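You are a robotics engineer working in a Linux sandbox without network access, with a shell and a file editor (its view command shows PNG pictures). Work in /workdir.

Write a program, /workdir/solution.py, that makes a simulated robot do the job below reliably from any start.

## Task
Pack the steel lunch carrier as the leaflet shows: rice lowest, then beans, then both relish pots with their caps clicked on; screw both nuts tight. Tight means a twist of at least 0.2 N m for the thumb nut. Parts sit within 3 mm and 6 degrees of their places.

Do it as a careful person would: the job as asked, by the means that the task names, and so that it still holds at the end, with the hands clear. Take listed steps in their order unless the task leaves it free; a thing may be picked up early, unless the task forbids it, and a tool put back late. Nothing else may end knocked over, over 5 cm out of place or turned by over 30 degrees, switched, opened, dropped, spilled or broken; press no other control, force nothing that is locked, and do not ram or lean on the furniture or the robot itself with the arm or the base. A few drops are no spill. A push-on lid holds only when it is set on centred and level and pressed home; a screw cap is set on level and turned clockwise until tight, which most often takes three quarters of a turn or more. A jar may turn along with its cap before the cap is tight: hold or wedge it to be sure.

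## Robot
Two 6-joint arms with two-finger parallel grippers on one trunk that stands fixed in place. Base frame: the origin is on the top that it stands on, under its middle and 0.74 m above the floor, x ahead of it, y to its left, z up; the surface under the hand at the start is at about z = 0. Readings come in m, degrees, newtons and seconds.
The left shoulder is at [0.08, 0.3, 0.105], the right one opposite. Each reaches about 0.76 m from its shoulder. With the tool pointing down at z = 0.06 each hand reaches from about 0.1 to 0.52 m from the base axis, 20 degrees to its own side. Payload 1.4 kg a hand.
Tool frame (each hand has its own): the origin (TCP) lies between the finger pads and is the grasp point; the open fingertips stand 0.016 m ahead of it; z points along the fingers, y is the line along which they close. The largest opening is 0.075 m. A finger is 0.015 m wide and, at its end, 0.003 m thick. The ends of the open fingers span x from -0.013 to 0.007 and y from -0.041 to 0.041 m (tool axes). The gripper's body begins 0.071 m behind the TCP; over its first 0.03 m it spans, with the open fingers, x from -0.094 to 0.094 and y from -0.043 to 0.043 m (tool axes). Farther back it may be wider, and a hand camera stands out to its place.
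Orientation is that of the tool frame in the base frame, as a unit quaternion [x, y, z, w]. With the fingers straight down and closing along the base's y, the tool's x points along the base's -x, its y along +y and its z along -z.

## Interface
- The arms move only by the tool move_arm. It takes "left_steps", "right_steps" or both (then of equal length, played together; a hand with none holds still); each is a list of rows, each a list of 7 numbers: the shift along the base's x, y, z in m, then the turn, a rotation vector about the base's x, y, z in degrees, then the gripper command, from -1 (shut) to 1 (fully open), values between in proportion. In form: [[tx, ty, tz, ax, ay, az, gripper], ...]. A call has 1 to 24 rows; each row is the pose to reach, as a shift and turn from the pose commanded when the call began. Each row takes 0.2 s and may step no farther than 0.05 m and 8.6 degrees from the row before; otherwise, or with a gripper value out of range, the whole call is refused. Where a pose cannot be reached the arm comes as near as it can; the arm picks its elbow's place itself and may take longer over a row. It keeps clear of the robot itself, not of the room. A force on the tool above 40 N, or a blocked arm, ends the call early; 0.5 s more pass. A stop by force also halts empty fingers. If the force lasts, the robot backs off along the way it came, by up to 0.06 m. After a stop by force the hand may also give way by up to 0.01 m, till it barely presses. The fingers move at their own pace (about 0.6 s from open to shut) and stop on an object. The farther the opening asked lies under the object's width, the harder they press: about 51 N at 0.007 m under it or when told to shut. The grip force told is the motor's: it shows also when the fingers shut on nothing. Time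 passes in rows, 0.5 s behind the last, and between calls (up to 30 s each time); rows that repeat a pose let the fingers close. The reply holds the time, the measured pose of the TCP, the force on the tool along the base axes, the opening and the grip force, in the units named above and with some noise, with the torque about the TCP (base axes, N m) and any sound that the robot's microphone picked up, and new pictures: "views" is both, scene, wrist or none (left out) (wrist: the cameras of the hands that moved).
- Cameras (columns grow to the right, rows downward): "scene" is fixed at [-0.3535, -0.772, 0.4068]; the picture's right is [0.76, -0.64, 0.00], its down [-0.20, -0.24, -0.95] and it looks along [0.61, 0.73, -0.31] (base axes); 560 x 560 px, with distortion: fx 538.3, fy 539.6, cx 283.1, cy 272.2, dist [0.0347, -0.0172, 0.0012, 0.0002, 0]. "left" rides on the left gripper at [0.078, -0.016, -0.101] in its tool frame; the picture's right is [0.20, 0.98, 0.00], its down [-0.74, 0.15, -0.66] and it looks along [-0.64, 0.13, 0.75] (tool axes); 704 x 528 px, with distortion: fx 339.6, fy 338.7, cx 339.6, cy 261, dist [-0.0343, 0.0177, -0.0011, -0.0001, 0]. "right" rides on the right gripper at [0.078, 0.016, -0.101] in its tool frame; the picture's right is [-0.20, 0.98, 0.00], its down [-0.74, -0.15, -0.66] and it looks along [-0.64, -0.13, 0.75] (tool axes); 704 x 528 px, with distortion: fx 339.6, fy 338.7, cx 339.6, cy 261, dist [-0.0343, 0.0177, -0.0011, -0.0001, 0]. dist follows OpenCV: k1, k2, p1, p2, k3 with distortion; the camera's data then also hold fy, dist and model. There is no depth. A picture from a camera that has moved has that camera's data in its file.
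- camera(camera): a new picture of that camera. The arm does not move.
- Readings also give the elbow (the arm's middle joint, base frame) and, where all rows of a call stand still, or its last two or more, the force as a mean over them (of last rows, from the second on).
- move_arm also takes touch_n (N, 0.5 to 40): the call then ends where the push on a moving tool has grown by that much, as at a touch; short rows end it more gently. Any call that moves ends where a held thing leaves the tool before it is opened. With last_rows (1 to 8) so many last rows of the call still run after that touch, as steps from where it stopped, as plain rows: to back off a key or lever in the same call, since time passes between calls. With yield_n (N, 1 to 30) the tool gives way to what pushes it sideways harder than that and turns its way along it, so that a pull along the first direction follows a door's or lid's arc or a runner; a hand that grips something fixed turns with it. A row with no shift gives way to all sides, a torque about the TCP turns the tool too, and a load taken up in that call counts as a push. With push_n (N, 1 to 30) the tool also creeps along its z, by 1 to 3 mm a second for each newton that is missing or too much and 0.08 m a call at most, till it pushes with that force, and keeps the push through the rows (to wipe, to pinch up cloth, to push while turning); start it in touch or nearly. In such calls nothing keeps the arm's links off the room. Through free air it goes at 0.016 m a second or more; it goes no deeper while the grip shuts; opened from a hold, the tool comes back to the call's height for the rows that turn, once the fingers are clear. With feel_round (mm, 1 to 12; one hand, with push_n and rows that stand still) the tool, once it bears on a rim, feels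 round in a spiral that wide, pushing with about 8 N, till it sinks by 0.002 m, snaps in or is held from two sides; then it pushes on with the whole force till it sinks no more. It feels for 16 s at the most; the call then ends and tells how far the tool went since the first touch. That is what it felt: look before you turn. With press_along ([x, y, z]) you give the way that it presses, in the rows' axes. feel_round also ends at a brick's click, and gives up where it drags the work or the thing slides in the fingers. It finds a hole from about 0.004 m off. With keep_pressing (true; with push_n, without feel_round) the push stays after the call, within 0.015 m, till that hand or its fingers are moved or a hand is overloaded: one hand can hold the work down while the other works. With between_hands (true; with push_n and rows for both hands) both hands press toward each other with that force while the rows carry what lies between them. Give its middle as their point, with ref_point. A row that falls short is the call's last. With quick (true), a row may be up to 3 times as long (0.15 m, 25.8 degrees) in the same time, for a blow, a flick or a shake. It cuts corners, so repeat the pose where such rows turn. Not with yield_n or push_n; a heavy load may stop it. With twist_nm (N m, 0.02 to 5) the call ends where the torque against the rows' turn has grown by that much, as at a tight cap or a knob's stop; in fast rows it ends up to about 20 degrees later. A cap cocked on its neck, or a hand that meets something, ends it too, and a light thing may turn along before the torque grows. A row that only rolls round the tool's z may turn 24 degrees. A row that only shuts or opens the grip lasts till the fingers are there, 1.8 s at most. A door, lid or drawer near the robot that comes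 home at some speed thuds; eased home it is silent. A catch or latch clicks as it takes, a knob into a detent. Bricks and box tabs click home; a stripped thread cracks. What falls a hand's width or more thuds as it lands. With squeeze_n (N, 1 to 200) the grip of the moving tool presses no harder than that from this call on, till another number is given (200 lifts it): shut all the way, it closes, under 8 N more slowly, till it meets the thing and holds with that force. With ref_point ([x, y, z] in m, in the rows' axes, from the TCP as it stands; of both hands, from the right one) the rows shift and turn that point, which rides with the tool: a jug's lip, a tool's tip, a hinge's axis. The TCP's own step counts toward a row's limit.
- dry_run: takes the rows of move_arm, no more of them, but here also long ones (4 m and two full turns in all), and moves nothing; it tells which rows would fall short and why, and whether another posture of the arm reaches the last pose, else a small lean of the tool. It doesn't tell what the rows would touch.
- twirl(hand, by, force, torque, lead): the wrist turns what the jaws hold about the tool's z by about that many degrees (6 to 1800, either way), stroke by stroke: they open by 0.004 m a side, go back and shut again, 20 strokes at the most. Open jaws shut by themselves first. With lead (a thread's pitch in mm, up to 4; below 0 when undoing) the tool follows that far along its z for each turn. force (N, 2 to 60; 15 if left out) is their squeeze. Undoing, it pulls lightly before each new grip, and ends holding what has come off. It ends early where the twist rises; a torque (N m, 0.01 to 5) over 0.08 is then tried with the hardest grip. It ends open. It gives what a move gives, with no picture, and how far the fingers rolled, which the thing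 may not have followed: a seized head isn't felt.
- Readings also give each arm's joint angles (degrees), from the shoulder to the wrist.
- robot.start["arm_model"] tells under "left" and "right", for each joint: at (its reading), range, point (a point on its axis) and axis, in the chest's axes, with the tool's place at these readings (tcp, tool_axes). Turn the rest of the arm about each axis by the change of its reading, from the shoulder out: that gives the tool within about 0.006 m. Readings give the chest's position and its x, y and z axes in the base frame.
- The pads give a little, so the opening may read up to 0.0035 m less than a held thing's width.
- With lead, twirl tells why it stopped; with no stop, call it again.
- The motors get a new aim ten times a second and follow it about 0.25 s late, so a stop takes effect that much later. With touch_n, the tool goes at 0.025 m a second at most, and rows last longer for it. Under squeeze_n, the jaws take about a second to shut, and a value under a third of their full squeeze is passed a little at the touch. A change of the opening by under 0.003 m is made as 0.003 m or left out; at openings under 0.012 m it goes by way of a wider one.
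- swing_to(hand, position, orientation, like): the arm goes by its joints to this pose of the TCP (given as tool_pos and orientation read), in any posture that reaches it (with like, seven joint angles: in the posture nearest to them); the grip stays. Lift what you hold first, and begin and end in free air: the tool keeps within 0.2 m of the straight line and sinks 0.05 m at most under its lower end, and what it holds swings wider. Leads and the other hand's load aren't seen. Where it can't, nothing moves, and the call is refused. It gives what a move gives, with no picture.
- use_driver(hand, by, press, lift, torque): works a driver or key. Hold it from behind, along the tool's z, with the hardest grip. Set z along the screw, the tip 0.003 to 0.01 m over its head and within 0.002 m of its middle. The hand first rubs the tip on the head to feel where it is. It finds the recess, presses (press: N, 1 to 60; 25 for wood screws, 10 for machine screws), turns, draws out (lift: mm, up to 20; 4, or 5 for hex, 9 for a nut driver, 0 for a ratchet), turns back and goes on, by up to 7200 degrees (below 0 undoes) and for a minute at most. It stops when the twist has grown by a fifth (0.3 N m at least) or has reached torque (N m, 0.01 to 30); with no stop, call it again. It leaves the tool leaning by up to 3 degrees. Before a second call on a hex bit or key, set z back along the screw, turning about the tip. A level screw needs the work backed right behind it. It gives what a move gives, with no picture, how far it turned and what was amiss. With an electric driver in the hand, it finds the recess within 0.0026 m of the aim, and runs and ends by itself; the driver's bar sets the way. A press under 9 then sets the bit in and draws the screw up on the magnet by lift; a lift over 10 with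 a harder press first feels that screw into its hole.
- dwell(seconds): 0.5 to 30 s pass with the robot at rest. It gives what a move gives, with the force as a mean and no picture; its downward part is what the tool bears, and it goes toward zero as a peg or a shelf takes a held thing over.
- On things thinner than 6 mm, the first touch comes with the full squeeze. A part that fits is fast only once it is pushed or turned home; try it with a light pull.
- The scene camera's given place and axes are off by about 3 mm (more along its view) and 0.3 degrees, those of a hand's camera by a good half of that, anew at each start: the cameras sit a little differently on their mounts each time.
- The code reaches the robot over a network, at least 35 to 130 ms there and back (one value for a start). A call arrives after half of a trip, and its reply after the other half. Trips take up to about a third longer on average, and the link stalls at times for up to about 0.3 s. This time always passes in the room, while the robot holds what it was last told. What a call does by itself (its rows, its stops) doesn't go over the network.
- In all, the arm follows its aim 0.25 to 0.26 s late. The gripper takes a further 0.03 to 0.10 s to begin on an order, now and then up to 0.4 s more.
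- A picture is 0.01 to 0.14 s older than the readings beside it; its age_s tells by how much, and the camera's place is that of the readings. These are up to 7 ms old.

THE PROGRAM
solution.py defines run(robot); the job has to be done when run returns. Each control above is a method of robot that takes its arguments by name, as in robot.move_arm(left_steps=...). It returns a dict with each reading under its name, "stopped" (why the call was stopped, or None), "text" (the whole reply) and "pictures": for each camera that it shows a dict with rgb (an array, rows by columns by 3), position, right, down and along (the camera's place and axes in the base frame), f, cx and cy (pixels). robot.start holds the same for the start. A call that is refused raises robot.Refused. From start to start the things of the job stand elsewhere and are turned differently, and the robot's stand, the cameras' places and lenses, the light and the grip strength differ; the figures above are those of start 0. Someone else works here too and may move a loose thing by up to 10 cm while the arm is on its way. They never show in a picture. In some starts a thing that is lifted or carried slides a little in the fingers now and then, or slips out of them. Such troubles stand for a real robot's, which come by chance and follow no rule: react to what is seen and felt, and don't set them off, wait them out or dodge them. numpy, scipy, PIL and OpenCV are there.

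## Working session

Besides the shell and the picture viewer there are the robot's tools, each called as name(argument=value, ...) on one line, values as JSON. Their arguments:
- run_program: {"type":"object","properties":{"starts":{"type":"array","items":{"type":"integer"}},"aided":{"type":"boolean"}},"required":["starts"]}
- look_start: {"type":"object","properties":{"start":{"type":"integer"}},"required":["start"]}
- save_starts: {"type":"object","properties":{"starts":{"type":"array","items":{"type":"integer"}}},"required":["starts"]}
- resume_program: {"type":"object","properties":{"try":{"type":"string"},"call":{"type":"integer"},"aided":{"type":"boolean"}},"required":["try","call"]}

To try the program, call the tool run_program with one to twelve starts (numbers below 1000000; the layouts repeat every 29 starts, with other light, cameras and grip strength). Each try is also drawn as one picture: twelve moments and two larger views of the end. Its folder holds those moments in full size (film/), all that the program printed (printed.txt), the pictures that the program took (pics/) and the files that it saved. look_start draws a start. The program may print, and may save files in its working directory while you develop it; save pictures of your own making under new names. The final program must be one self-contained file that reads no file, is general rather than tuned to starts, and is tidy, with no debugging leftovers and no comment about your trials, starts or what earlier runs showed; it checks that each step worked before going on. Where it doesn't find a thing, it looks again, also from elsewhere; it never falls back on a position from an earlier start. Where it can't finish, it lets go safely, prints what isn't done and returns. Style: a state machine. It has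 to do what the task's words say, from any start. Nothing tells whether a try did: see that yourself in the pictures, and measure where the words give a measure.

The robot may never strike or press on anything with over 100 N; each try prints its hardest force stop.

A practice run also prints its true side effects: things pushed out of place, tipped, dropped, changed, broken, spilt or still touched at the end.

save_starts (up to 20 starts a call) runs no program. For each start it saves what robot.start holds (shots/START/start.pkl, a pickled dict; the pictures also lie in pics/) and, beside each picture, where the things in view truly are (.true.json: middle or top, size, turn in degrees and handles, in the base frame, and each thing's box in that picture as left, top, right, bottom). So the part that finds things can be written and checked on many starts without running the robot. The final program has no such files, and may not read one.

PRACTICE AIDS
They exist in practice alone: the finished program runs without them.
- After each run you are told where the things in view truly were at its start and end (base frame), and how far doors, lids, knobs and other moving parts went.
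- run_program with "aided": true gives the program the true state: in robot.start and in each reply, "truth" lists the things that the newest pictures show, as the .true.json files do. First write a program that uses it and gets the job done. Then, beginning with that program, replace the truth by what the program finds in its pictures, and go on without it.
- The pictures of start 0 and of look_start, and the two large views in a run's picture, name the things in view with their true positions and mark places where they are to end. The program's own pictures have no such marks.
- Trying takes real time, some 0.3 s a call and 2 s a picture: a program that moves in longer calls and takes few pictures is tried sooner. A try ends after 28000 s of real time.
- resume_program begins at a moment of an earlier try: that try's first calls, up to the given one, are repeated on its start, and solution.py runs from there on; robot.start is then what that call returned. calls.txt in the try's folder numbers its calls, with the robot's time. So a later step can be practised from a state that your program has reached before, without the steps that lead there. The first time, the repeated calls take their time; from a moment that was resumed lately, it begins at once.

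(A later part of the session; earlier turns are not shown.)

```bash
cd /workdir/dev; cat src/a_geometry.py src/b_shapes.py
```

```text
import copy
import functools
import itertools
from dataclasses import dataclass, replace

import cv2
import numpy as np
from scipy.spatial import ConvexHull
from scipy.spatial.transform import Rotation

DEG = np.pi / 180
X, Y, Z = np.eye(3)


# ---------------------------------------------------------------- rigid motions

def vec(*values):
    return np.array(values, float)


def norm(v):
    return np.linalg.norm(v, axis=-1)


def unit(v):
    return v / (norm(v)[..., None] + 1e-12)


def wrap(angle, period=360.0):
    return (angle + period / 2) % period - period / 2


def rotation(rotvec):
    return cv2.Rodrigues(np.asarray(rotvec, float))[0]


def rotvec(matrix):
    skew = vec(matrix[2, 1] - matrix[1, 2], matrix[0, 2] - matrix[2, 0], matrix[1, 0] - matrix[0, 1]) / 2
    angle = np.arctan2(norm(skew), (np.trace(matrix) - 1) / 2)
    return unit(skew) * angle if angle < 3 else cv2.Rodrigues(np.ascontiguousarray(matrix))[0].ravel()


def pose(position=(0, 0, 0), axes=np.eye(3)):
    T = np.eye(4)
    T[:3, :3], T[:3, 3] = axes, position
    return T


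def tidy_pose(position, axes):
    u, _, vt = np.linalg.svd(np.array(axes, float))
    return pose(position, u @ vt)


def upright(position, yaw=0.0):
    return pose(position, rotation(Z * yaw * DEG))


def inverse(T):
    return pose(-T[:3, 3] @ T[:3, :3], T[:3, :3].T)


def place(T, points):
    return np.asarray(points) @ T[:3, :3].T + T[:3, 3]


def shifted(T, shift):
    return pose(T[:3, 3] + shift, T[:3, :3])


def raised(T, height):
    return shifted(T, Z * height)


def nudged(T, twist):
    """T shifted by twist[:3] and turned about its own origin by twist[3:], along the outer axes."""
    return pose(T[:3, 3] + twist[:3], rotation(twist[3:]) @ T[:3, :3])


def between(A, B):
    """The twist that nudges A onto B."""
    return np.r_[B[:3, 3] - A[:3, 3], rotvec(B[:3, :3] @ A[:3, :3].T)]


def turned_about(point, rotvec_):
    R = rotation(rotvec_)
    return pose(point - R @ point, R)


def yaw_of(T):
    return np.arctan2(T[1, 0], T[0, 0]) / DEG


def tilt_of(T):
    return np.arccos(np.clip(T[2, 2], -1, 1)) / DEG


def heading(v):
    return np.arctan2(v[1], v[0]) / DEG


def picture_pose(picture):
    return tidy_pose(vec(*picture["position"]) * 1000, np.transpose([picture[axis] for axis in ("right", "down", "along")]))


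def read_pose(reply, side):
    return pose(vec(*reply[side + "_tool_pos"]) * 1000, Rotation.from_quat(reply[side + "_orientation"]).as_matrix())


def hand_pose(position, yaw=0.0, pitch=0.0):
    """Fingers down, the camera looking toward yaw; pitch swings the fingers that way too."""
    return pose(position, rotation(Z * yaw * DEG) @ rotation(Y * (180 - pitch) * DEG))


# ---------------------------------------------------------------- arm kinematics

class Chain:
    """One arm's joints, and the calibration that turns motor readings into true poses.

    The calibration holds six joint offsets, a shift and a turn of the arm's foot,
    and a shift and a turn of the camera on its mount.
    """

    SPREAD = np.r_[vec(.7, .5, .5, 6, 3, 3) * DEG, 25, 12, 12, vec(.3, .3, .1) * DEG, .5, .5, .5, vec(.2, .2, .2) * DEG]
    FOOT_PITCH = -0.55 * DEG

    def __init__(self, start, side):
        model = start["arm_model"][side]
        self.real = [i for i, (low, high) in enumerate(model["range"]) if high > low]
        chest = vec(*start["chest position"])
        self.at = np.array(model["at"])[self.real] * DEG
        self.low, self.high = np.array(model["range"])[self.real].T * DEG
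        self.points = (np.array(model["point"])[self.real] + chest) * 1000
        self.axes = unit(np.array(model["axis"])[self.real])
        self.tool = tidy_pose((chest + model["tcp"]) * 1000, np.transpose(model["tool_axes"]))
        self.foot = self.points[0] * vec(1, 1, 0)
        self.mount = inverse(self.tool) @ picture_pose(start["pictures"][side])
        self.calibration = np.zeros(18)

    @staticmethod
    def bend(q):
        """How the joints give under the arm's own weight."""
        return vec(0, 0.3 * np.sin(q[1]), 0.55, 1.25 * np.sin(q[1:4].sum()), 0.95 * np.cos(q[4]), 0) * DEG

    def forward(self, q, true=True):
        """The tool's pose, with the joints' axes and a point on each."""
        T = np.eye(4)
        if true:
            q = q + self.bend(q) + self.calibration[:6]
            T = shifted(turned_about(self.foot, self.calibration[9:12] + Y * self.FOOT_PITCH), self.calibration[6:9])
        axes, points = self.axes.copy(), self.points.copy()
        for i in range(6):
            axes[i], points[i] = T[:3, :3] @ axes[i], place(T, points[i])
            T = T @ turned_about(self.points[i], self.axes[i] * (q[i] - self.at[i]))
        return T @ self.tool, axes, points

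    def tool_pose(self, q, true=True):
        return self.forward(q, true)[0]

    @staticmethod
    def jacobian(point, axes, points):
        return np.r_[np.cross(axes, point - points).T, axes.T]

    def solve(self, goal, q, true=True):
        """Joint angles for a tool pose, heedless of the limits; None where it is out of reach."""
        weight = vec(1, 1, 1, 200, 200, 200)
        for _ in range(30):
            T, axes, points = self.forward(q, true)
            error = between(T, goal) * weight
            if norm(error) < 0.01:
                return q
            J = self.jacobian(T[:3, 3], axes, points) * weight[:, None]
            step = np.linalg.solve(J.T @ J + np.eye(6), J.T @ error)
            q = q + step / max(1, np.abs(step).max() / 0.5)
        return None

    def margin(self, q):
        """Degrees left to the nearest joint limit."""
        return -np.inf if q is None else min((q - self.low).min(), (self.high - q).min()) / DEG

    @property
    def camera_on_tool(self):
        return nudged(self.mount, self.calibration[12:])

    def camera_pose(self, q):
        return self.tool_pose(q) @ self.camera_on_tool

    def camera_jacobian(self, q):
        """How the calibration nudges the camera."""
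        T, axes, points = self.forward(q)
        eye = place(T, self.mount[:3, 3])
        J = np.zeros((6, 18))
        J[:, :6] = self.jacobian(eye, axes, points)
        J[:3, 6:9] = np.eye(3)
        J[:, 9:12] = self.jacobian(eye, np.eye(3), self.foot)
        J[:3, 12:15] = J[3:, 15:] = T[:3, :3]
        return J


# ---------------------------------------------------------------- outlines
# An outline has a row for each sample: point, tangent, the way it faces, tone and tube radius.
# The inside lies left of the tangent; the tone is the colour step from outside to inside.

ANY = vec(0, 0, 0)
BRIGHT = unit(vec(1, 1, 1))
STEEL = unit(vec(1, 0, 0.6))
WHITE = unit(vec(0.5, 0.3, 1))
ORANGE = unit(vec(1, -0.7, -0.9))
RED = unit(vec(0.6, -1, -0.4))
BLUE = unit(vec(-1, -0.2, 0.7))
BLACK = unit(vec(0, -1, -0.3))
NEAR, FAR = (1, 0), (-1, 0)


def samples(points, tangents, tone, swell=0.0, facing=ANY):
    columns = [np.broadcast_to(column, (len(points), 3)) for column in (points, tangents, facing, tone)]
    return np.column_stack(columns + [np.full(len(points), float(swell))])


def ring(radius, z, tone, count, facing=(0, 0), x=0.0, y=0.0, swell=0.0, arc=(0, 360)):
    """A level circle, seen where the way given by facing (outward, upward) points toward the eye."""
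    angles = (arc[0] + (np.arange(count) + 0.5) / count * (arc[1] - arc[0])) * DEG
    out = np.c_[np.cos(angles), np.sin(angles), np.zeros(count)]
    return samples(vec(x, y, z) + radius * out, np.cross(Z, out), tone, swell, facing[0] * out + facing[1] * Z)


def line(a, b, tone, count, swell=0.0, facing=ANY):
    a, b = vec(*a), vec(*b)
    return samples(a + (b - a) * (np.arange(count)[:, None] + 0.5) / count, unit(b - a), tone, swell, facing)


def shaft(a, b, radius, tone, count):
    return np.vstack([line(a, b, tone, count, radius), line(b, a, tone, count, radius)])


def join(*outlines):
    return np.vstack(outlines)


def moved(outline, T):
    return np.c_[place(T, outline[:, :3]), outline[:, 3:6] @ T[:3, :3].T, outline[:, 6:9] @ T[:3, :3].T, outline[:, 9:]]


def lens(half_width, half_height, z, swell, count):
    """An upright ellipse in the plane of x and z, with a round edge."""
    cos, sin = (f((np.arange(count) + 0.5) / count * 2 * np.pi)[:, None] for f in (np.cos, np.sin))
    across, up = X * (half_width - swell), Z * (half_height - swell)
    face = samples(Z * z + across * cos + up * sin, unit(up * cos - across * sin), ANY, swell, -Y)
    return join(face, moved(face, upright((0, 0, 0), 180)))


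def drum(radius, bottom, top, tone, count, x=0.0, y=0.0):
    """The silhouette of an upright cylinder, seen from above."""
    return join(ring(radius, bottom, tone, count, NEAR, x, y), ring(radius, top, tone, count, FAR, x, y),
                shaft((x, y, bottom), (x, y, top), radius, tone, int(count * (top - bottom) / (6 * radius)) + 1))


def box(xs, ys, zs):
    return np.array(list(itertools.product(xs, ys, zs)), float)


def plate(half_length, half_width, corner, middle, tone, spacing):
    """The top edge of a flat plate with round corners."""
    pieces = []
    for quarter, (along, across) in enumerate([(half_length, half_width), (half_width, half_length)] * 2):
        side = line((corner - along, -across, 0), (along - corner, -across, 0), tone, round(2 * along / spacing))
        bend = ring(corner, 0, tone, round(1.6 * corner / spacing), x=along - corner, y=corner - across, arc=(-90, 0))
        points, tangents = (join(side, bend)[:, i:i + 3] @ rotation(Z * quarter * np.pi / 2).T for i in (0, 3))
        pieces.append(samples(points + middle, tangents, tone))
    return join(*pieces)


# ---------------------------------------------------------------- the parts
# Each stands on its origin; x runs along its ears, rods, holes or flat side.

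@dataclass(eq=False)
class Part:
    """A kind of thing. Its round body hides what lies behind; after a turn by period it looks the same.

    The foot holds outlines that show only while it is lifted; unseen holds beads that have no outline;
    screens are boxes, as middle and half size, in its other pieces that hide things.
    """

    name: str
    outline: np.ndarray
    radius: float = 0.0
    height: float = 0.0
    period: float = 0.0
    hollow: bool = False
    least: float = 0.55
    foot: tuple = ()
    unseen: tuple = ()
    screens: tuple = ()

    def beads(self):
        """Small balls along its edges, as rows of middle and radius."""
        beads = np.vstack([np.c_[self.outline[:, :3], np.abs(self.outline[:, 12])], *self.unseen])
        return beads[beads[:, 3] < 10]

    def planes(self):
        """Planes that enclose it."""
        normals = unit(np.vstack([ring(1, 0, ANY, 24, arc=(-7.5, 352.5))[:, :3], Z, -Z]))
        reach = (self.outline[:, :3] @ normals.T + np.abs(self.outline[:, 12:])).max(0)
        return np.c_[normals, -np.r_[reach[:-1], 0]]


SIDES = (-1, 1)
ROD_X, ROD_TOP = 64.0, 168.0
PLATE_TOP = 6.0
SOCKET_X, SOCKET_Y, SOCKET_TOP = 30.0, 71.8, 45.4
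RIM_RADIUS, RIM_TOP = 49.1, 45.3
EAR_BOTTOM = 27.0
SEAT_X, SEAT_TOP = 22.5, 3.0
TIER, LID_SEAT, CAP_SEAT, BAR_SEAT = 48.0, 35.0, 17.6, 150.0
THREAD_START, NUT_SEAT, THREAD_LEAD = 162.0, 155.8, 1.0
BOARD_TOP = 8.0


RIM = join(ring(RIM_RADIUS, 44.5, STEEL, 80, swell=1.2), ring(RIM_RADIUS, 44.5, -WHITE, 80, swell=-1.2))
EARS = join(*[join(ring(7.8, 38.9, ANY, 20, FAR, side * ROD_X, arc=(-50 - 90 * side, 230 - 90 * side)),
                   ring(7.8, EAR_BOTTOM, ANY, 20, NEAR, side * ROD_X, arc=(-50 - 90 * side, 230 - 90 * side)),
                   ring(3.72, 38.9, -BRIGHT, 18, x=side * ROD_X)) for side in SIDES])


def tin_part(name, band):
    outline = join(ring(49.33, 44.5, ANY, 80, (-1, 0.1), swell=0.87), ring(48.1, 44.9, ANY, 80, (1, -0.1)), EARS,
                   ring(50.15, 6.9, band, 40, (1, -0.15)), ring(50.15, 18.8, -band, 40, (1, -0.15)),
                   ring(47.7, 2.2, ANY, 40, (1, -0.3), swell=2.5), shaft((0, 0, 20), (0, 0, 42), 50, ANY, 5))
    return Part(name, outline, 47.3, 44.5, 180, hollow=True, least=0.5,
                screens=[((side * ROD_X, 0, 33), (5.2, 5.2, 5.4)) for side in SIDES])


def cutlery_part(name, tone, head):
    neck = [line((side * 3.2, 0, 82), (side * 3.2, 0, 96), ANY, 4) for side in SIDES]
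    return Part(name, join(shaft((0, 0, 44), (0, 0, 74), 4.8, tone, 14), ring(3.6, 76.4, tone, 16, FAR, swell=1), *neck, head), period=180,
                foot=(shaft((0, 0, 3), (0, 0, 44), 4.8, ANY, 10), ring(4.8, 0, ANY, 24, NEAR)),
                unseen=[(0, 0, z, 4.8) for z in range(5, 44, 6)])


RICE = tin_part("rice tin", unit(vec(1, 0.3, -1)))
BEANS = tin_part("bean tin", RED)
RELISH = tin_part("relish tin", unit(vec(-0.3, -1, 0.7)))
TINS = (RICE, BEANS, RELISH)
LID = Part("lid", join(ring(52.13, 11.9, STEEL, 80), ring(44.4, 11.9, ANY, 60), drum(8.9, 0.8, 10.4, -BRIGHT, 20)),
           51.3, 11.3, hollow=True)
POT = Part("relish pot", join(ring(13.8, 24.5, RED, 36), ring(19, 0, WHITE, 36, NEAR), shaft((0, 0, 0), (0, 0, 17), 19, WHITE, 5),
                              ring(19, 17.6, WHITE, 36, (1, 0.4)), ring(16.3, 23.4, WHITE, 36, (-1, -0.4))), 15, 22)
CAP = Part("cap", drum(18.9, 0, 8.7, ORANGE, 44), 18, 8)
NUT = Part("thumb nut", join(drum(12.7, 4, 16, BLACK, 36), ring(2.9, 16, -BRIGHT, 14)), 11, 15, least=0.45)
GRIP_ENDS = join(*[ring(5.1, z, BLACK, count, (0, 1), swell=1.58, arc=arc)
                   for z, count, arc in ((16.5, 6, (-85, -25)), (16.5, 6, (25, 85)), (-16.5, 8, (110, 250)))])
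HALF_BAR = join(moved(GRIP_ENDS, pose((0, 0, 39.3), rotation(Y * 90 * DEG))), line((-16, 0, 39.3), (16, 0, 39.3), BLACK, 8, 6.67),
                ring(3.59, 5.1, ANY, 18, x=ROD_X), ring(2.58, 5.1, ANY, 12, (1, -0.5), x=26), shaft((26, 0, 18), (26, 0, 29), 3, ANY, 3))
BAR = Part("carrying bar", join(plate(75, 10.1, 0, (0, 0, 5.1), ANY, 5.3), HALF_BAR, moved(HALF_BAR, upright((0, 0, 0), 180))), period=180,
           unseen=[(side * 26, 0, z, 3.5) for side in SIDES for z in range(8, 40, 4)],
           screens=[((0, 0, 2.5), (74.5, 9.6, 2.2)), ((0, 0, 39.3), (16, 4.5, 4.5)), *[((side * 26, 0, 23), (1.6, 1.6, 16)) for side in SIDES]])
SPOON = cutlery_part("spoon", RED, lens(15, 22.6, 118.5, 1.1, 32))
FORK = cutlery_part("fork", BLUE, join(line((-10, 0, 108.4), (10, 0, 108.4), ANY, 6), *[
    join(shaft((side * 9.8, 0, 99), (side * 9.8, 0, 137), 1.3, ANY, 8), line((side * 4, 0, 98.3), (side * 10, 0, 98.3), ANY, 3))
    for side in SIDES]))
CUTLERY = (SPOON, FORK)
FRAME = Part("frame", join(plate(80, 70.5, 20.7, (0, 14.1, 5.1), ANY, 6.1), *[
    join(drum(8.06, 5.1, SOCKET_TOP, tone, 16, side * SOCKET_X, SOCKET_Y),
         ring(5.16, SOCKET_TOP, -BRIGHT, 14, x=side * SOCKET_X, y=SOCKET_Y),
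         shaft((side * ROD_X, 0, 6), (side * ROD_X, 0, 126), 2.95, ANY, 20),
         shaft((side * ROD_X, 0, 126), (side * ROD_X, 0, 155), 2.95, ANY, 12),
         shaft((side * ROD_X, 0, 157), (side * ROD_X, 0, ROD_TOP - 1), 2.8, ANY, 4))
    for side, tone in zip(SIDES, (RED, BLUE))]), period=360)


# ---------------------------------------------------------------- the hand

def hand_bodies(width):
    """Corners of the convex pieces of the hand that its own camera sees."""
    bodies = [box((-98, 6), (-49, 49), (-100, -69)), box((-98, 14), (-26, 26), (-100, -68))]
    levels = [box((back, 7.5), (0, thick), (z,)) for z, back, thick in
              ((15, -7, 2), (-14, -35, 6.5), (-33, -59, 15.5), (-48, -96, 24), (-70, -98, 25))]
    for side, piece in itertools.product(SIDES, zip(levels, levels[1:])):
        bodies.append((np.vstack(piece) + Y * width / 2) * vec(1, side, 1))
    return bodies


@functools.cache
def hand_hulls(width, camera_y):
    """The bounding planes of all pieces of the hand, its wrist and its camera."""
    mount = [box((-76, -12), (-32, 32), (-190, -100)), box((64, 92), (camera_y - 14, camera_y + 14), (-117, -86)),
             np.vstack([box((-14,), (-10, 10), (-126, -104)), box((66,), (camera_y - 9, camera_y + 9), (-120, -100))])]
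    return [np.unique(ConvexHull(corners).equations.round(4), axis=0) for corners in hand_bodies(width) + mount]


def finger_outline(width, camera_side):
    pieces = []
    for side in SIDES:
        edges = [((6.4, 7.0, -9.1), (6.2, 3.0, 13.9), 10), ((6.5, 20.9, -44.1), (6.4, 8.0, -13.1), 20),
                 ((-11.4, -0.2, 7.9), (-47.7, 2.1, -32.1), 22), ((4.4, 0.9, 17.3), (4.4, 0.3, 17.3), 3),
                 ((4.4, 26.5, -57.1), (4.4, 26.4, -52.1), 6) if side == camera_side else
                 ((5.4, 24.1, -65.1), (5.4, 24.0, -51.1), 12)]
        for a, b, count in edges:
            ends = [(vec(*end) + Y * width / 2) * vec(1, side, 1) for end in (a, b)]
            pieces.append(line(*ends[::side], -BRIGHT, count))
    return join(*pieces)
```

```bash
cd /workdir/dev; cat src/c_vision.py src/e_survey.py
```

```text
# ---------------------------------------------------------------- pictures

class View:
    """One picture of a hand camera, with the arm's joints when it was taken."""

    def __init__(self, picture, chain, q, width):
        rgb = picture["rgb"].astype(np.float32)
        self.image = cv2.GaussianBlur(rgb / max(np.percentile(rgb, 90), 30.0), (0, 0), 0.8).astype(np.float32)
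        self.focal = vec(picture["f"], picture.get("fy", picture["f"]))
        self.middle = vec(picture["cx"], picture["cy"])
        self.dist = vec(*picture.get("dist", np.zeros(5)))
        self.chain, self.q, self.width = chain, q, width
        self.slack, self.anchor, self.spread = np.zeros(6), np.zeros(6), VIEW_SLACK
        self.blockers = []
        self.update()
        self.clear = np.zeros(rgb.shape[:2], np.uint8)
        self.clear[5:-5, 5:-5] = 1

    def update(self):
        self.pose = nudged(self.chain.camera_pose(self.q), self.slack)
        self.eye = self.pose[:3, 3]

    @property
    def tool(self):
        return self.pose @ inverse(self.chain.camera_on_tool)

    def project(self, points):
        local = (points - self.eye) @ self.pose[:3, :3]
        depth = np.maximum(local[..., 2], 1.0)
        x, y = local[..., 0] / depth, local[..., 1] / depth
        k1, k2, p1, p2, _ = self.dist
        r2 = np.minimum(x * x + y * y, 4.0)
        gain = 1 + r2 * (k1 + r2 * k2)
        return np.stack([x * gain + 2 * p1 * x * y + p2 * (r2 + 2 * x * x),
                         y * gain + 2 * p2 * x * y + p1 * (r2 + 2 * y * y)], -1) * self.focal + self.middle

    def hide(self, corners, margin=5):
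        """Disregard what lies behind the convex body with these corners."""
        hull = cv2.convexHull(np.clip(self.project(corners), -5000, 5000).astype(np.int32))
        cv2.fillConvexPoly(self.clear, hull, 0)
        cv2.polylines(self.clear, [hull], True, 0, 2 * margin)

    def hide_hand(self):
        for corners in hand_bodies(self.width):
            self.hide(place(self.tool, corners))
        return self

    def lookup(self, table, pixels):
        rows, columns = self.clear.shape
        return table[np.clip(pixels[..., 1] + 0.5, 0, rows - 1).astype(int),
                     np.clip(pixels[..., 0] + 0.5, 0, columns - 1).astype(int)]

    def unblocked(self, points):
        hidden = np.zeros(len(points), bool)
        for thing in self.blockers:
            hidden |= thing.hides(self.eye, points)
        return ~hidden

    def trace(self, outline, T, shifts=0.0):
        """An outline's points at pose T, their pixels, the outward normals there, and which are in sight."""
        points = place(T, outline[:, 0:3]) + shifts
        ray = points - self.eye
        outward = np.cross(ray, outline[:, 3:6] @ T[:3, :3].T)
        gap, swell = norm(outward), outline[:, 12]
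        bulge = swell / np.sqrt(np.maximum(1 - (swell / (gap + 1e-9)) ** 2, 0.1))
        outward = unit(outward)
        points = points + outward * bulge[..., None]
        pixels = self.project(points)
        along = unit(self.project(points + outline[:, 3:6] @ T[:3, :3].T * 0.1) - pixels)
        normals = along[..., ::-1] * vec(-1, 1)
        facing = outline[:, 6:9] @ T[:3, :3].T
        seen = (self.lookup(self.clear, pixels) > 0) & ((facing * ray).sum(-1) <= -swell * norm(facing))
        return points, pixels, normals, seen & (gap > 0.15 * norm(ray))

    def measure(self, outline, T, reach):
        """Seek each edge within reach pixels: the points, how far outward the edges lie, their normals and weights."""
        points, pixels, normals, seen = self.trace(outline, T)
        seen &= self.unblocked(points)
        points, pixels, normals, tone = points[seen], pixels[seen], normals[seen], outline[seen, 9:12]
        if not len(points):
            return points, np.zeros(0), normals, np.zeros(0)
        steps = np.arange(-reach - 1.5, reach + 1.6, 0.5)
        profile = 0
        for aside in (-1.2, 0, 1.2):
            where = (pixels + aside * normals[:, ::-1] * vec(1, -1))[:, None] + normals[:, None] * steps[:, None]
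            profile = profile + cv2.remap(self.image, where.astype(np.float32), None, cv2.INTER_LINEAR,
                                          borderMode=cv2.BORDER_REPLICATE) / 3
        steps, strength = steps[2:-2], toned(profile[:, :-4] - profile[:, 4:], tone[:, None])
        left, middle, right = strength[:, :-2], strength[:, 1:-1], strength[:, 2:]
        merit = middle * (middle > left) * (middle >= right) * np.exp(-(steps[1:-1] / reach) ** 2)
        best = (np.arange(len(points)), merit.argmax(1))
        left, middle, right = left[best], middle[best], right[best]
        offsets = steps[1:-1][best[1]] + np.clip((right - left) / (4 * np.maximum(2 * middle - left - right, 1e-6)), -1, 1)
        return points, offsets, normals, np.clip((middle - 0.02) / 0.06, 0, 1) * (merit[best] > 0)


def toned(difference, tone):
    """How well a colour step from outside to inside agrees with a tone; without a tone any step counts."""
    return np.where(norm(tone) > 0, (difference * tone).sum(-1), norm(difference))


# ---------------------------------------------------------------- finding and fitting things

def leeway(aside, up, tilt, turn):
    return vec(aside, aside, up, tilt * DEG, tilt * DEG, turn * DEG)


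STANDING = leeway(100, 0.3, 0.1, 10)
VIEW_SLACK = leeway(0.25, 0.25, 0.08, 0.08)


class Thing:
    """A part at a pose; spread tells how far a fit may shift it from the expected pose, and turn it about its pivot."""

    def __init__(self, part, T, spread=STANDING):
        self.part, self.outline = part, part.outline
        self.expect(T, spread)

    def expect(self, T, spread, pivot=(0, 0, 0)):
        self.pose, self.expected, self.spread, self.pivot = T, T, spread, pose(pivot)

    @property
    def strain(self):
        return between(self.expected @ self.pivot, self.pose @ self.pivot)

    @property
    def at(self):
        return self.pose[:3, 3]

    def hides(self, eye, points):
        """Which points it keeps from the eye; into a hollow body the eye sees from above."""
        radius, height = self.part.radius, self.part.height
        eye, points = (place(inverse(self.pose), p) for p in (eye, points))
        rays = points - eye
        top, bottom = ((z - eye[2]) / (rays[:, 2] + 1e-9) for z in (height, 0))
        enters, leaves = np.clip(np.sort([top, bottom], axis=0), 0, 1)
        nearest = np.clip(-rays[:, :2] @ eye[:2] / (norm(rays[:, :2]) ** 2 + 1e-9), enters, leaves)
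        through = (leaves > enters) & (norm(eye[:2] + nearest[:, None] * rays[:, :2]) < radius)
        inside = (norm(points[:, :2]) < 0.9 * radius) & (points[:, 2] > 0) & (norm(eye[:2] + top[:, None] * rays[:, :2]) < radius)
        hidden = through & ~(inside & self.part.hollow)
        for middle, half in self.part.screens:
            enters, leaves = np.sort([(vec(*middle) + side * vec(*half) - eye) / (rays + 1e-9) for side in SIDES], axis=0)
            hidden |= np.maximum(enters.max(1), 0) < np.minimum(leaves.min(1), 1)
        return hidden


def match(views, outline, T, shifts, blur):
    """For each shift of pose T: how much of the outline shows within blur mm in the pictures, from -1 to 1."""
    total = count = 0
    for view in views:
        points, pixels, normals, seen = view.trace(outline, T, shifts[:, None])
        across = normals * (blur * view.focal[0] / norm(points - view.eye))[..., None]
        inside, outside = (view.lookup(view.image, pixels + side * across) for side in SIDES)
        step = toned(inside - outside, outline[:, 9:12]) / (0.05 + 0.03 * (inside + outside).sum(-1))
        total, count = total + (np.clip(step, -1, 1) * seen).sum(1), count + seen.sum(1)
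    return total / np.maximum(count, 0.5 * len(outline))


def search(views, outline, around, reach, pitch, yaws=(0,), apart=20, most=1):
    """The best poses, level with the pose around and within reach of it, each with its match."""
    xs, ys = (np.arange(-(r // pitch), r // pitch + 1) * pitch for r in np.broadcast_to(reach, 2))
    shifts = np.array([(x, y, 0.0) for x in xs for y in ys])
    poses = [nudged(around, vec(0, 0, 0, 0, 0, yaw * DEG)) for yaw in yaws]
    blocks = np.array_split(shifts, 1 + len(shifts) * len(outline) // 100000)
    scores = np.array([np.concatenate([match(views, outline, T, block, 0.7 * pitch) for block in blocks]) for T in poses])
    found = []
    while len(found) < most and scores.max() > 0:
        turn, shift = np.unravel_index(scores.argmax(), scores.shape)
        found.append((shifted(poses[turn], shifts[shift]), scores[turn, shift]))
        scores[:, norm(shifts - shifts[shift]) < apart] = 0
    return found


def edge_terms(view, thing, reach):
    """Edge offsets in pixels, their weights, and how nudging the thing and the camera moves the outline."""
    points, offsets, normals, weights = view.measure(thing.outline, thing.pose, reach)
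    pixels = view.project(points)
    slope = np.stack([((view.project(points + 0.1 * axis) - pixels) * normals).sum(-1) for axis in np.eye(3)], -1) / 0.1
    pivot = (thing.pose @ thing.pivot)[:3, 3]
    return offsets, weights, np.c_[slope, np.cross(points - pivot, slope), -slope, -np.cross(points - view.eye, slope)]


def adjust(sightings, reaches=(6, 4, 3, 2, 2), chains=()):
    """Fit the things of all (view, thing) pairs to their edges, and with them these arms' calibration."""
    views = list(dict.fromkeys(view for view, _ in sightings))
    things = list(dict.fromkeys(thing for _, thing in sightings))
    owners = views + things + list(chains)
    spreads = [owner.spread for owner in views + things] + [chain.SPREAD for chain in chains]
    ends = np.cumsum([len(spread) for spread in spreads])
    slots = {owner: np.arange(end - len(spread), end) for owner, spread, end in zip(owners, spreads, ends)}
    stiffness = np.concatenate(spreads) ** -2.0
    for reach in reaches:
        strain = np.concatenate([view.slack - view.anchor for view in views] + [thing.strain for thing in things]
                                + [chain.calibration for chain in chains])
        mounts = {view: view.chain.camera_jacobian(view.q) for view in views if view.chain in chains}
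        terms = []
        for view, thing in sightings:
            offsets, weights, J = edge_terms(view, thing, reach)
            index = np.r_[slots[thing], slots[view]]
            if view in mounts:
                J, index = np.c_[J, J[:, 6:] @ mounts[view]], np.r_[index, slots[view.chain]]
            terms.append((offsets, weights, J, index))
        step = np.zeros(len(strain))
        for scale in reach * vec(1, 0.5, 0.25, 0.2):
            H, g = np.diag(stiffness), -stiffness * strain
            for offsets, weights, J, index in terms:
                weighted = J.T * weights / (1 + ((offsets - J @ step[index]) / scale) ** 2) ** 2
                H[np.ix_(index, index)] += weighted @ J
                g[index] += weighted @ offsets
            step = np.linalg.solve(H, g)
        for chain in chains:
            chain.calibration = chain.calibration + step[slots[chain]]
        for thing in things:
            thing.pose = nudged(thing.pose @ thing.pivot, step[slots[thing]]) @ inverse(thing.pivot)
        for view in views:
            view.slack = view.slack + step[slots[view]]
            view.update()


def fit(views, thing, reaches=(6, 4, 3, 2, 2)):
    adjust([(view, thing) for view in views], reaches)
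    return support(views, thing)


def tally(views, thing):
    """How many samples of a thing's outline lie on edges, and how many are in sight."""
    hits = [weights * (np.abs(offsets) < 1) for _, offsets, _, weights in
            (view.measure(thing.outline, thing.pose, 3) for view in views)]
    return sum(map(np.sum, hits)), sum(map(len, hits))


def support(views, thing):
    """The share of a thing's outline in sight that lies on edges."""
    hits, count = tally(views, thing)
    return hits / max(count, 0.3 * len(thing.outline))


def find_mount(view):
    """Set a chain's camera mount from where the open fingers show in its picture."""
    chain = view.chain
    outline = finger_outline(view.width, np.sign(chain.mount[1, 3]))
    fingers = Thing(Part("fingers", outline), view.tool, leeway(3, 3, 0.25, 0.25))
    if fit([view], fingers, (16, 12, 8, 5, 3, 2)) > 0.5:
        chain.mount = inverse(fingers.pose) @ view.pose
    view.slack = np.zeros(6)
    view.update()


def fit_alone(view, thing, reaches):
    """Fit a thing to a view whose own pose is settled."""
    settled = copy.copy(view)
    settled.anchor, settled.spread = view.slack, VIEW_SLACK / 100
    return fit([settled], thing, reaches)


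# ---------------------------------------------------------------- spotting things and calibrating on them

def thinned(outline, count):
    return outline[::max(1, len(outline) // count)]


def spot(views, part, around, reach, most=1, turn=16):
    """Standing things of this part within reach and turn of the pose around, the best supported first."""
    if part in TINS:
        rims = search(views, RIM[::3], around, reach, 3, apart=30, most=most + 4)
        guesses = [guess for T, _ in rims for guess in search(views, join(RIM[::4], EARS), T, 2, 2, np.arange(-87, 90, 3))]
    else:
        yaws = np.arange(-turn, turn + 1, 4) if part.period else (0,)
        guesses = search(views, thinned(part.outline, 60), around, reach, 3, yaws, most=most + 2)
    found = {}
    for T, _ in guesses:
        thing = Thing(part, T)
        quality = fit(views, thing, (8, 6, 4, 3, 2, 2))
        if quality > part.least and all(norm(thing.at - other.at) > 18 or quality > found[other] for other in found):
            found = {other: q for other, q in found.items() if norm(thing.at - other.at) > 18} | {thing: quality}
    return sorted(found, key=found.get, reverse=True)[:most]


def sifted(views, things, stock):
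    """The things that all pictures support best: no two at one place, and no more of a part than its stock."""
    kept, quality = [], {thing: support(views, thing) for thing in things}
    for thing in sorted(things, key=quality.get, reverse=True):
        wanted = sum(other.part is thing.part for other in kept) < stock[thing.part]
        if wanted and quality[thing] > 0.6 * thing.part.least and all(norm(thing.at - other.at) > 20 for other in kept):
            kept.append(thing)
    return kept


def tin_likeness(views, tin):
    """How much a tin looks like the rice, bean and relish tin, by its filling and by its band."""
    band = ring(50.2, 13, ANY, 60, NEAR)
    filling = place(tin.pose, join(*[ring(radius, 33, ANY, radius) for radius in (10, 20, 30)])[:, :3])
    inside, outside = [np.ones((1, 3))], [np.ones((1, 3))]
    for view in views:
        points, pixels, _, seen = view.trace(band, tin.pose)
        seen &= (unit(view.eye - points) * (band[:, 6:9] @ tin.pose[:3, :3].T)).sum(-1) > 0.2
        outside.append(view.lookup(view.image, pixels[seen & view.unblocked(points)]))
        pixels = view.project(filling[~tin.hides(view.eye, filling)])
        inside.append(view.lookup(view.image, pixels[view.lookup(view.clear, pixels) > 0]))
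    red = np.median(unit(np.vstack(inside)) @ (X - Y))
    blue = np.median(unit(np.vstack(outside)) @ (Z - X))
    return dict(zip(TINS, (0.0, red - 0.22, blue - 0.1)))


def by_its_ears(view, T):
    """A tin's pose, turned where its ears clearly show elsewhere."""
    options = []
    for turn in (0, -16, -13, -10, -7, 7, 10, 13, 16):
        ears = Thing(Part("ears", EARS), T @ upright((0, 0, 0), turn), leeway(0.5, 0.3, 0.2, 2))
        quality = fit_alone(view, ears, (6, 4, 3, 2, 2))
        options.append((quality, ears.pose) if turn else (quality + 0.15, T))
    say('   ears', [round(float(q), 2) for q, _ in options])  #D
    return max(options, key=lambda option: option[0])[1]


def first_sight(view, part, around, reach, most):
    """Things of this part in an uncalibrated arm's picture; the wrist's offset is tried out, then fitted."""
    chain, trials = view.chain, []
    for offset in (0, -3, 3, -6, 6, -9, 9):
        chain.calibration = np.eye(18)[3] * offset * DEG
        view.update()
        found = search([view], thinned(part.outline, 50), around, reach, 3.5, apart=40, most=most)
        trials.append((sum(score for _, score in found), chain.calibration, found))
    _, chain.calibration, found = max(trials, key=lambda trial: trial[0])
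    view.update()
    things = [Thing(part, T) for T, score in found if score > 0.5 * found[0][1]]
    calibrate([view], things, (12, 10, 8, 6, 4, 3, 2), 0)
    return [thing for thing in things if support([view], thing) > part.least]


def line_up(view, things):
    """Shift a new view so that the known things fall on their images."""
    shifts = np.array([(x, y, 0.0) for x in range(-21, 22, 3) for y in range(-21, 22, 3)])
    scores = sum(match([view], thinned(thing.outline, 60), thing.pose, shifts, 2.5) for thing in things)
    if np.max(scores) > 0.4:
        view.slack[:3] -= shifts[np.argmax(scores)]
        view.update()


def calibrate(views, things, reaches=(3, 2, 2), least=0.45):
    """Fit the arms' calibration and the things to all pictures in which these show where they are thought to be."""
    sightings = [(view, thing) for view in views for thing in things if support([view], thing) >= least]
    if sightings:
        adjust(sightings, reaches, list(dict.fromkeys(view.chain for view, _ in sightings)))
    for view in views:
        view.update()
```

```bash
cd /workdir/dev; cat src/d_arm.py src/f_world.py
```

```text
# ---------------------------------------------------------------- moving an arm

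class Trouble(Exception):
    """A step did not work."""


class Lost(Trouble):
    """The step's thing is not where it was thought to be."""


class Strayed(Trouble):
    """A thing beside the step's thing is not where it was thought to be."""


class CarrierLost(Trouble):
    """The carrier is not where it was thought to be."""


class Stuck(Trouble):
    """The load does not go into its place."""


class Arm:
    """Moves a hand through true poses, making up for the joints' friction and give.

    The trim is what the last picture showed the calibration to be off by, there. The joints are
    springs, so the hand exerts a force (to bear a load or to press) by being aimed beside its pose.
    """

    DRAG = vec(0.16, 0.22, 0.17, 0.21, 0.18, 0.17) * DEG
    PLAY = vec(0.12, 0, 0, 0, 0, 0) * DEG
    STIFFNESS = vec(80, 80, 80, 10, 10, 10) * 1000
    RAMP = 1.2 * DEG
    OPEN = 75.0
    BERTHS = (vec(12, 10, 52, 0), vec(6, 5, 30, 0), vec(2, 2, 5, 0))
    ELBOW_STOP = 154.0
    POST = np.array([(0, 0, z, 26) for z in range(0, 300, 20)])
    UPPER_ARM = np.array([(14, up, 48) for up in (3, 15, 28)] + [(5, up, 47) for up in range(45, 265, 20)])
    HAND_BALLS = np.array([(-37, 2, -127, 36), (70, 21, -115, 14), (57, 8, -129, 9)] + [
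        (x, side * y, z, radius) for side in SIDES
        for x, y, z, radius in ((-3, 51, -70, 4), (-54, 36, -72, 18), (-81, 45, -83, 7), (-3, 30, -11, 1))])

    def __init__(self, robot, side):
        self.robot, self.side = robot, side
        self.chain = Chain(robot.start, side)
        self.q, self.heard = self.chain.at, ""
        self.read(robot.start)
        self.opening = self.OPEN
        self.sag, self.trim = np.zeros(6), np.eye(4)
        self.force, self.force_point = np.zeros(3), np.zeros(3)
        self.load, self.hold, self.widths = None, np.eye(4), (0, 0)
        self.take_stand()

    def read(self, reply):
        joints = vec(*reply[self.side + "_joint angles"])[self.chain.real] * DEG
        exact = self.chain.solve(read_pose(reply, self.side), joints, true=False)
        self.motors = joints if exact is None else exact
        self.q = np.clip(self.q, self.motors - self.PLAY, self.motors + self.PLAY)
        self.width = reply[self.side + "_width"] * 1000
        self.twist = reply[self.side + "_torque"][2]
        self.heard += reply.get("heard", "")
        self.reply = reply

    def take_stand(self):
        self.command = self.chain.tool_pose(self.motors, true=False)
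        self.aim, self.way, self.lean = self.q, np.zeros(6), np.zeros(6)

    @property
    def pose(self):
        return self.trim @ self.chain.tool_pose(self.q)

    def give(self, q):
        """How far the joints must be aimed beside q for the hand to exert its force."""
        T, axes, points = self.chain.forward(q)
        return self.force @ self.chain.jacobian(place(T, self.force_point), axes, points)[:3] / self.STIFFNESS

    def solve(self, T):
        """Joint angles for a pose, found from a posture that faces its wrist."""
        facing = heading(place(T, (-44, 0, -180)) - self.chain.foot)
        swing, roll = vec(facing, wrap(facing - heading(T[:3, 1]) + 90)) * np.sign(self.chain.axes[0, 2])
        return self.chain.solve(T, vec(swing, 0, 80, 70, 90, roll) * DEG)

    def margin(self, *poses):
        return min(self.chain.margin(self.solve(T)) for T in poses)

    def leaned(self, T, margin=3.0):
        """The pose, with the fingers leaning outward as far as the joints need."""
        axis = unit(np.cross(T[:3, 3] - self.chain.foot, Z))
        leans = [nudged(T, np.r_[0, 0, 0, axis * lean * DEG]) for lean in range(0, 40, 2)]
        return next((lean for lean in leans if self.margin(lean) > margin), T)

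    def eased(self, T):
        """The pose, as far outward as the robot's body needs."""
        outward = unit((T[:3, 3] - self.chain.foot) * vec(1, 1, 0))
        poses = [self.leaned(shifted(T, outward * out), 1) for out in range(0, 25, 6)]
        return next((pose_ for pose_ in poses if self.margin(pose_) > 1 and self.room(self.solve(pose_)) > 9), poses[0])

    @staticmethod
    def strides(twist, step):
        return int(max(norm(twist[:3]) / step, norm(twist[3:]) / (min(step, 24) / 4 * DEG))) + 1

    def plan(self, poses, q, step=30.0):
        """Joint angles along straight lines through the poses; None where one is out of reach."""
        path, start = [], self.chain.tool_pose(q)
        for goal in (inverse(self.trim) @ T for T in poses):
            twist = between(start, goal)
            count = self.strides(twist, step)
            for i in range(1, count + 1):
                q = self.chain.solve(nudged(start, twist * i / count), q)
                if self.chain.margin(q) < 0.3:
                    return None
                path.append(q)
            start = goal
        return path

    def rows(self, commands):
        twists = [between(self.command, T) for T in commands]
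        return {self.side + "_steps": [[*map(float, np.r_[twist[:3] / 1000, twist[3:] / DEG]), 2 * self.opening / self.OPEN - 1]
                                       for twist in twists]}

    def send(self, commands, **options):
        """Run rows; tells whether they all ran."""
        self.read(self.robot.move_arm(**self.rows(commands), **options))
        self.command = commands[-1]
        stopped = self.reply["stopped"] or next((key for key in self.reply if "out of reach" in key), "")
        if stopped:
            self.take_stand()
        if self.load and not self.opening and ("left the tool" in stopped or not self.widths[0] <= self.width <= self.widths[1]):
            raise Lost(f"the {self.load.part.name} is not in the fingers")
        return not stopped

    def aimed(self, q):
        """The pose to command for these joint angles."""
        return self.chain.tool_pose(q + self.sag + self.lean + (self.DRAG + self.PLAY) * self.way, true=False)

    def play(self, path, touching=False, **options):
        """Play joint angles as rows; tells whether they all ran. In touch with something the sag is not learnt."""
        self.way, commands = self.way * touching, [self.command]
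        for q in path:
            self.way = np.clip(self.way + (q - self.aim) / (0.1 * DEG), -1, 1)
            change = self.give(q) - self.lean
            self.aim, self.lean = q, self.lean + change / max(1, np.abs(change).max() / self.RAMP)
            twist = between(commands[-1], self.aimed(q))
            count = int(max(norm(twist[:3]) / 45, norm(twist[3:]) / (8 * DEG))) + 1
            commands += [nudged(commands[-1], twist * i / count) for i in range(1, count + 1)]
        if not all(self.send(commands[first:first + 24], **options) for first in range(1, len(commands), 24)):
            return False
        if not touching:
            self.learn_sag()
        return True

    def learn_sag(self):
        """Learn from the last miss. A large sag that takes no force means that the robot has cut rows short at a limit."""
        if np.abs(self.sag).max() > DEG and norm(vec(*self.reply[self.side + "_contact_force"])) < 5:
            say('  rebase', self.sag / DEG)  #D
            self.sag = np.zeros(6)
            self.command = self.aimed(self.aim)
        error = self.aim - self.q
        self.sag = np.clip(self.sag + error * np.interp(np.abs(error) / DEG, (0.15, 0.6), (0.4, 0.9)), -2 * DEG, 2 * DEG)
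        self.aim = self.q

    def move(self, *poses, step=30.0, touching=False, **options):
        """Go along straight lines; only a move in touch with something may be stopped, and tells whether it ran."""
        path = self.plan(poses, self.aim, step)
        if path is None:
            raise Trouble(f"the {self.side} arm cannot reach there")
        return self.follow(path + path[-1:], touching, **options)

    def follow(self, path, touching=False, **options):
        ran = self.play(path, touching, **options)
        if not (ran or touching):
            raise Trouble(f"the {self.side} arm was stopped on its way")
        return ran

    def miss(self, goal, points=((0, 0, 0),)):
        """How far these points of the tool are from where the goal has them."""
        return place(self.pose, points) - place(goal, points)

    def settle(self, goal, within=0.7, points=((0, 0, 0),), tries=6):
        for _ in range(tries):
            if norm(self.miss(goal, points) * vec(1, 1, 0.6)).max() < within:
                break
            self.move(goal, step=15)

    def press(self, force, point):
        """Stay where the hand is, and exert this force at a point of the tool."""
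        self.force, self.force_point = force, point
        rows = int(np.abs(self.give(self.q) - self.lean).max() / self.RAMP) + 3
        return self.play([self.q] * rows, touching=True)

    def relax(self):
        self.press(np.zeros(3), self.force_point)

    def grip(self, opening, **options):
        self.opening = opening
        self.send([self.command] * 2, **options)

    def look(self):
        self.read(self.robot.dwell(seconds=0.5))
        picture = self.robot.camera(camera=self.side)["pictures"][self.side]
        view = View(picture, self.chain, self.q, self.width).hide_hand()
        view.slack = between(view.pose, self.trim @ view.pose)
        view.update()
        return view

    def room(self, q):
        """The gap that the robot, going by its motors, reckons between the hand and its own body."""
        T, axes, joints = self.chain.forward(q, true=False)
        balls = self.HAND_BALLS * vec(1, np.sign(self.chain.mount[1, 3]), 1, 1)
        up = unit(joints[2] - joints[1])
        upper_arm = joints[1] + self.UPPER_ARM[:, :2] @ np.array([np.cross(axes[1], up), up])
        body = np.vstack([np.c_[upper_arm, self.UPPER_ARM[:, 2]], np.r_[joints[0], 50], self.POST])
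        gaps = norm(place(T, balls[:, :3])[:, None] - body[:, :3]) - balls[:, 3:] - body[:, 3]
        return min(gaps.min(), 2 * (self.ELBOW_STOP - q[2] / DEG))

    def allows(self, T, spare):
        """Whether the robot itself would take the hand down to this pose, and this much nearer to the arm's foot."""
        q = self.solve(T)
        if self.room(q) > 20:
            return True
        stops = [*np.linspace(self.q, self.solve(self.eased(raised(T, 30))), 5)[1:], q]
        way = [self.chain.tool_pose(stop, true=False) for stop in stops]
        way.append(shifted(way[-1], spare * unit(self.chain.foot - T[:3, 3])))
        return "fall short" not in self.robot.dry_run(**self.rows(way))["text"]

    def clearance(self, T, opening, obstacles, hold=None):
        """The least gap between the obstacles and the hand at pose T, with its load if that is held at hold."""
        points = place(inverse(T), obstacles[:, :3])
        near = norm(points - vec(-10, 0, -50)) < 200
        bodies = [(points[near], planes) for planes in hand_hulls(round(opening), round(self.chain.mount[1, 3]))]
        if hold is not None:
            bodies.append((place(inverse(hold), points[near]), self.load.part.planes))
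        return min(((inner @ planes[:, :3].T + planes[:, 3]).max(1) - obstacles[near, 3]).min(initial=50) for inner, planes in bodies)

    def gaps(self, T, q, obstacles):
        """How far the hand and its load keep from the obstacles, the robot's body, the board, and a tilt that spills."""
        lowest, tilt = place(T, box((-7, 7), (-40, 40), (15,)))[:, 2].min(), 0
        if self.load:
            lowest = min(lowest, place(T @ self.hold, self.load.part.beads[:, :3])[:, 2].min())
            tilt = tilt_of(T @ self.hold) * (1 if self.load.part in (POT, *TINS) else 0.4)
        clearance = self.clearance(T, max(self.width, self.opening), obstacles, self.hold if self.load else None)
        return vec(clearance, self.room(q), lowest - BOARD_TOP, 25 - tilt)

    def swing(self, first, last):
        """Joint angles evenly between two postures."""
        poses = [self.chain.tool_pose(q) for q in np.linspace(first, last, 6)]
        count = max(self.strides(5 * between(a, b), 12) for a, b in zip(poses, poses[1:]))
        return list(np.linspace(first, last, count + 1))

    def exits(self, q, unwind, free):
        """The free ways from a posture up and outward that take this share out of the wrist's roll, each with its cost."""
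        T, found = self.chain.tool_pose(q), [(0, [q])]
        outward, turn = unit((T[:3, 3] - self.chain.foot) * vec(1, 1, 0)), Z * unwind * q[5] * self.chain.axes[0, 2]
        for out, rise in itertools.product((0, 20, 45), (15, 30, 50, 80, 110, 140, 170, 200)):
            way = T[2, 3] + rise < 290 and self.plan([self.leaned(nudged(T, np.r_[Z * rise + outward * out, turn]))], q, 12)
            if way and all(map(free, way)):
                found.append((rise + out, [q] + way))
        return found

    def travel(self, goal, obstacles):
        """Go to a pose by the shortest free way: out of the present pose, round the arm's foot, and in to the goal."""
        self.trim = np.eye(4)
        last = self.solve(goal)
        if self.chain.margin(last) < 0.3:
            raise Trouble(f"the {self.side} arm cannot reach there")
        ends = [(T, self.gaps(T, q, obstacles)) for T, q in ((self.pose, self.q), (goal, last))]

        def keeps(berth, q):
            T = self.chain.tool_pose(q)
            needed = [gaps - 2 + vec(0.3, 0.3, 1, 0.3) * max(0, norm((T - end)[:2, 3]) - 15) for end, gaps in ends]
            return (self.gaps(T, q, obstacles) >= np.min(needed + [berth], 0)).all()

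        def ways(free):
            yield [self.q], [last]
            outs, backs = [], []
            for unwind in (0, 0.5):
                outs += self.exits(self.q, unwind, free)
                backs += self.exits(last, unwind, free)
                for (_, out), (_, back) in sorted(itertools.product(outs, backs), key=lambda pair: pair[0][0] + pair[1][0]):
                    yield out, back

        for berth in self.BERTHS:
            free = functools.partial(keeps, berth)
            for out, back in ways(free):
                across = self.swing(out[-1], back[-1])
                if all(free(q) for first in range(4) for q in across[first::4]):
                    say('  narrow', berth) if berth[0] < 10 else 0  #D
                    return self.follow([q for leg in (out, across, back[::-1]) for q in leg[:0:-2][::-1]] + [last])
        raise Trouble(f"the {self.side} arm has no free way there")


# ---------------------------------------------------------------- what is known of the room

class World:
    """Both arms, and the things they have seen."""

    VIEWPOINTS = {
        "left": [((210, 314, 130), 0, 0), ((230, 400, 110), 35, 5), ((300, 290, 120), -70, 15), ((200, 200, 130), -20, 0),
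                 ((300, 330, 120), 70, -10), ((330, 400, 130), 0, 0), ((330, 200, 130), -20, 0), ((170, 380, 150), 20, 15)],
        "right": [((200, -290, 130), 0, 0), ((210, -370, 100), -10, 0), ((220, -270, 130), 50, 0), ((270, -310, 190), -10, 15),
                  ((220, -300, 130), -60, 10), ((200, -220, 150), 20, 0), ((240, -420, 180), -20, 5)]}
    FRAME_VIEWS = {"left": [((220, 60, 205), -65, 15), ((240, -10, 205), -90, 25), ((250, 130, 170), -80, 5)],
                   "right": [((220, -220, 205), 70, 15), ((170, -110, 205), 25, 15), ((190, -190, 205), 45, 15)]}
    AREAS = {"left": upright((270, 314, BOARD_TOP)), "right": upright((250, -320, BOARD_TOP), 90)}
    MIDDLE = upright((230, -80, 0), -90)
    STOCK = {"left": {LID: 3, RICE: 3}, "right": {CAP: 2, POT: 2, NUT: 2, BAR: 1, SPOON: 1, FORK: 1}}

    def __init__(self, robot):
        self.left, self.right = Arm(robot, "left"), Arm(robot, "right")
        for arm in (self.left, self.right):
            find_mount(View(robot.start["pictures"][arm.side], arm.chain, arm.q, arm.width))
        self.forget(0)

    def forget(self, attempt):
        """Begin a survey afresh; each new attempt looks from somewhat other places."""
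        self.things, self.packed, self.strays, self.surveys, self.floors, self.frame = [], [], [], {}, {}, None
        self.shift = place(upright((0, 0, 15), 130 * attempt), 25 * X) * bool(attempt)

    def obstacles(self, *but):
        clouds = [np.c_[place(thing.pose, thing.part.beads[:, :3]), thing.part.beads[:, 3]] for thing in self.things if thing not in but]
        return np.vstack([np.zeros((0, 4))] + clouds)

    def go(self, arm, goal):
        arm.travel(goal, self.obstacles(arm.load))

    def look(self, arm):
        view = arm.look()
        view.blockers = self.things
        return view

    def look_from(self, arm, viewpoint):
        self.go(arm, arm.leaned(shifted(hand_pose(*viewpoint), self.shift)))
        return self.look(arm)

    def survey(self, arm, reach):
        """Find the things on this arm's side, and calibrate the arm on them."""
        stock, area, known, views, found = self.STOCK[arm.side], self.AREAS[arm.side], list(self.things), [], []
        for number, viewpoint in enumerate(self.VIEWPOINTS[arm.side]):
            if number >= 3 and len(found) == sum(stock.values()):
                break
            view = self.look_from(arm, viewpoint)
            views.append(view)
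            if found:
                line_up(view, found)
                calibrate(views, found, (8, 6, 4, 3, 2), 0.15)
            else:
                found = first_sight(view, next(iter(stock)), area, reach, 3)
            found = sifted(views, found, stock)
            sure = [thing.part for thing in found if support(views, thing) > thing.part.least + 0.15]
            lacking = [part for part, count in stock.items() if sure.count(part) < count]
            found += [thing for part in lacking for thing in spot([view], part, area, reach, stock[part] + 1)]
            found = sifted(views, found, stock)
            self.things[:] = known + found
            calibrate(views, found)
        if len(found) < sum(stock.values()):
            raise Trouble(f"not all parts were found on the {arm.side}")
        self.surveys[arm] = views, found
        self.floors[arm] = cv2.convexHull(np.array([thing.at[:2] for thing in found], np.float32))
        return views, found

    def survey_board(self):
        views, found = self.survey(self.left, (180, 230))
        tins = [thing for thing in found if thing.part in TINS]
        likeness = [tin_likeness([view for view in views if support([view], tin) > 0.4], tin) for tin in tins]
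        parts = max(itertools.permutations(TINS), key=lambda order: sum(like[part] for like, part in zip(likeness, order)))
        for tin, part in zip(tins, parts):
            tin.part, tin.outline = part, part.outline

    def survey_tray(self):
        self.survey(self.right, (150, 170))

    def survey_frame(self, arm):
        """Find the frame, and tie this arm's calibration to it."""
        views, found = self.surveys[arm]
        frame, sightings = None, 0
        for viewpoint in self.FRAME_VIEWS[arm.side]:
            view = self.look_from(arm, viewpoint)
            for seen in spot([view], FRAME, frame.pose if frame else self.MIDDLE, 9 if frame else 110, turn=4 if frame else 28):
                frame = frame or seen
                view.slack[:3] += frame.at - seen.at
                view.update()
                views.append(view)
                sightings += 1
            if sightings == 2:
                break
        if frame is None:
            raise Trouble("the frame was not found")
        calibrate(views, found + [frame], (6, 4, 3, 2, 2), 0.3)
        if self.frame:
            frame.expected, frame.spread = self.frame.pose, leeway(0.2, 0.2, 0.1, 0.1)
            calibrate(views, found + [frame])
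        else:
            self.frame = frame
            self.things.append(frame)
            self.packed.append(frame)
```

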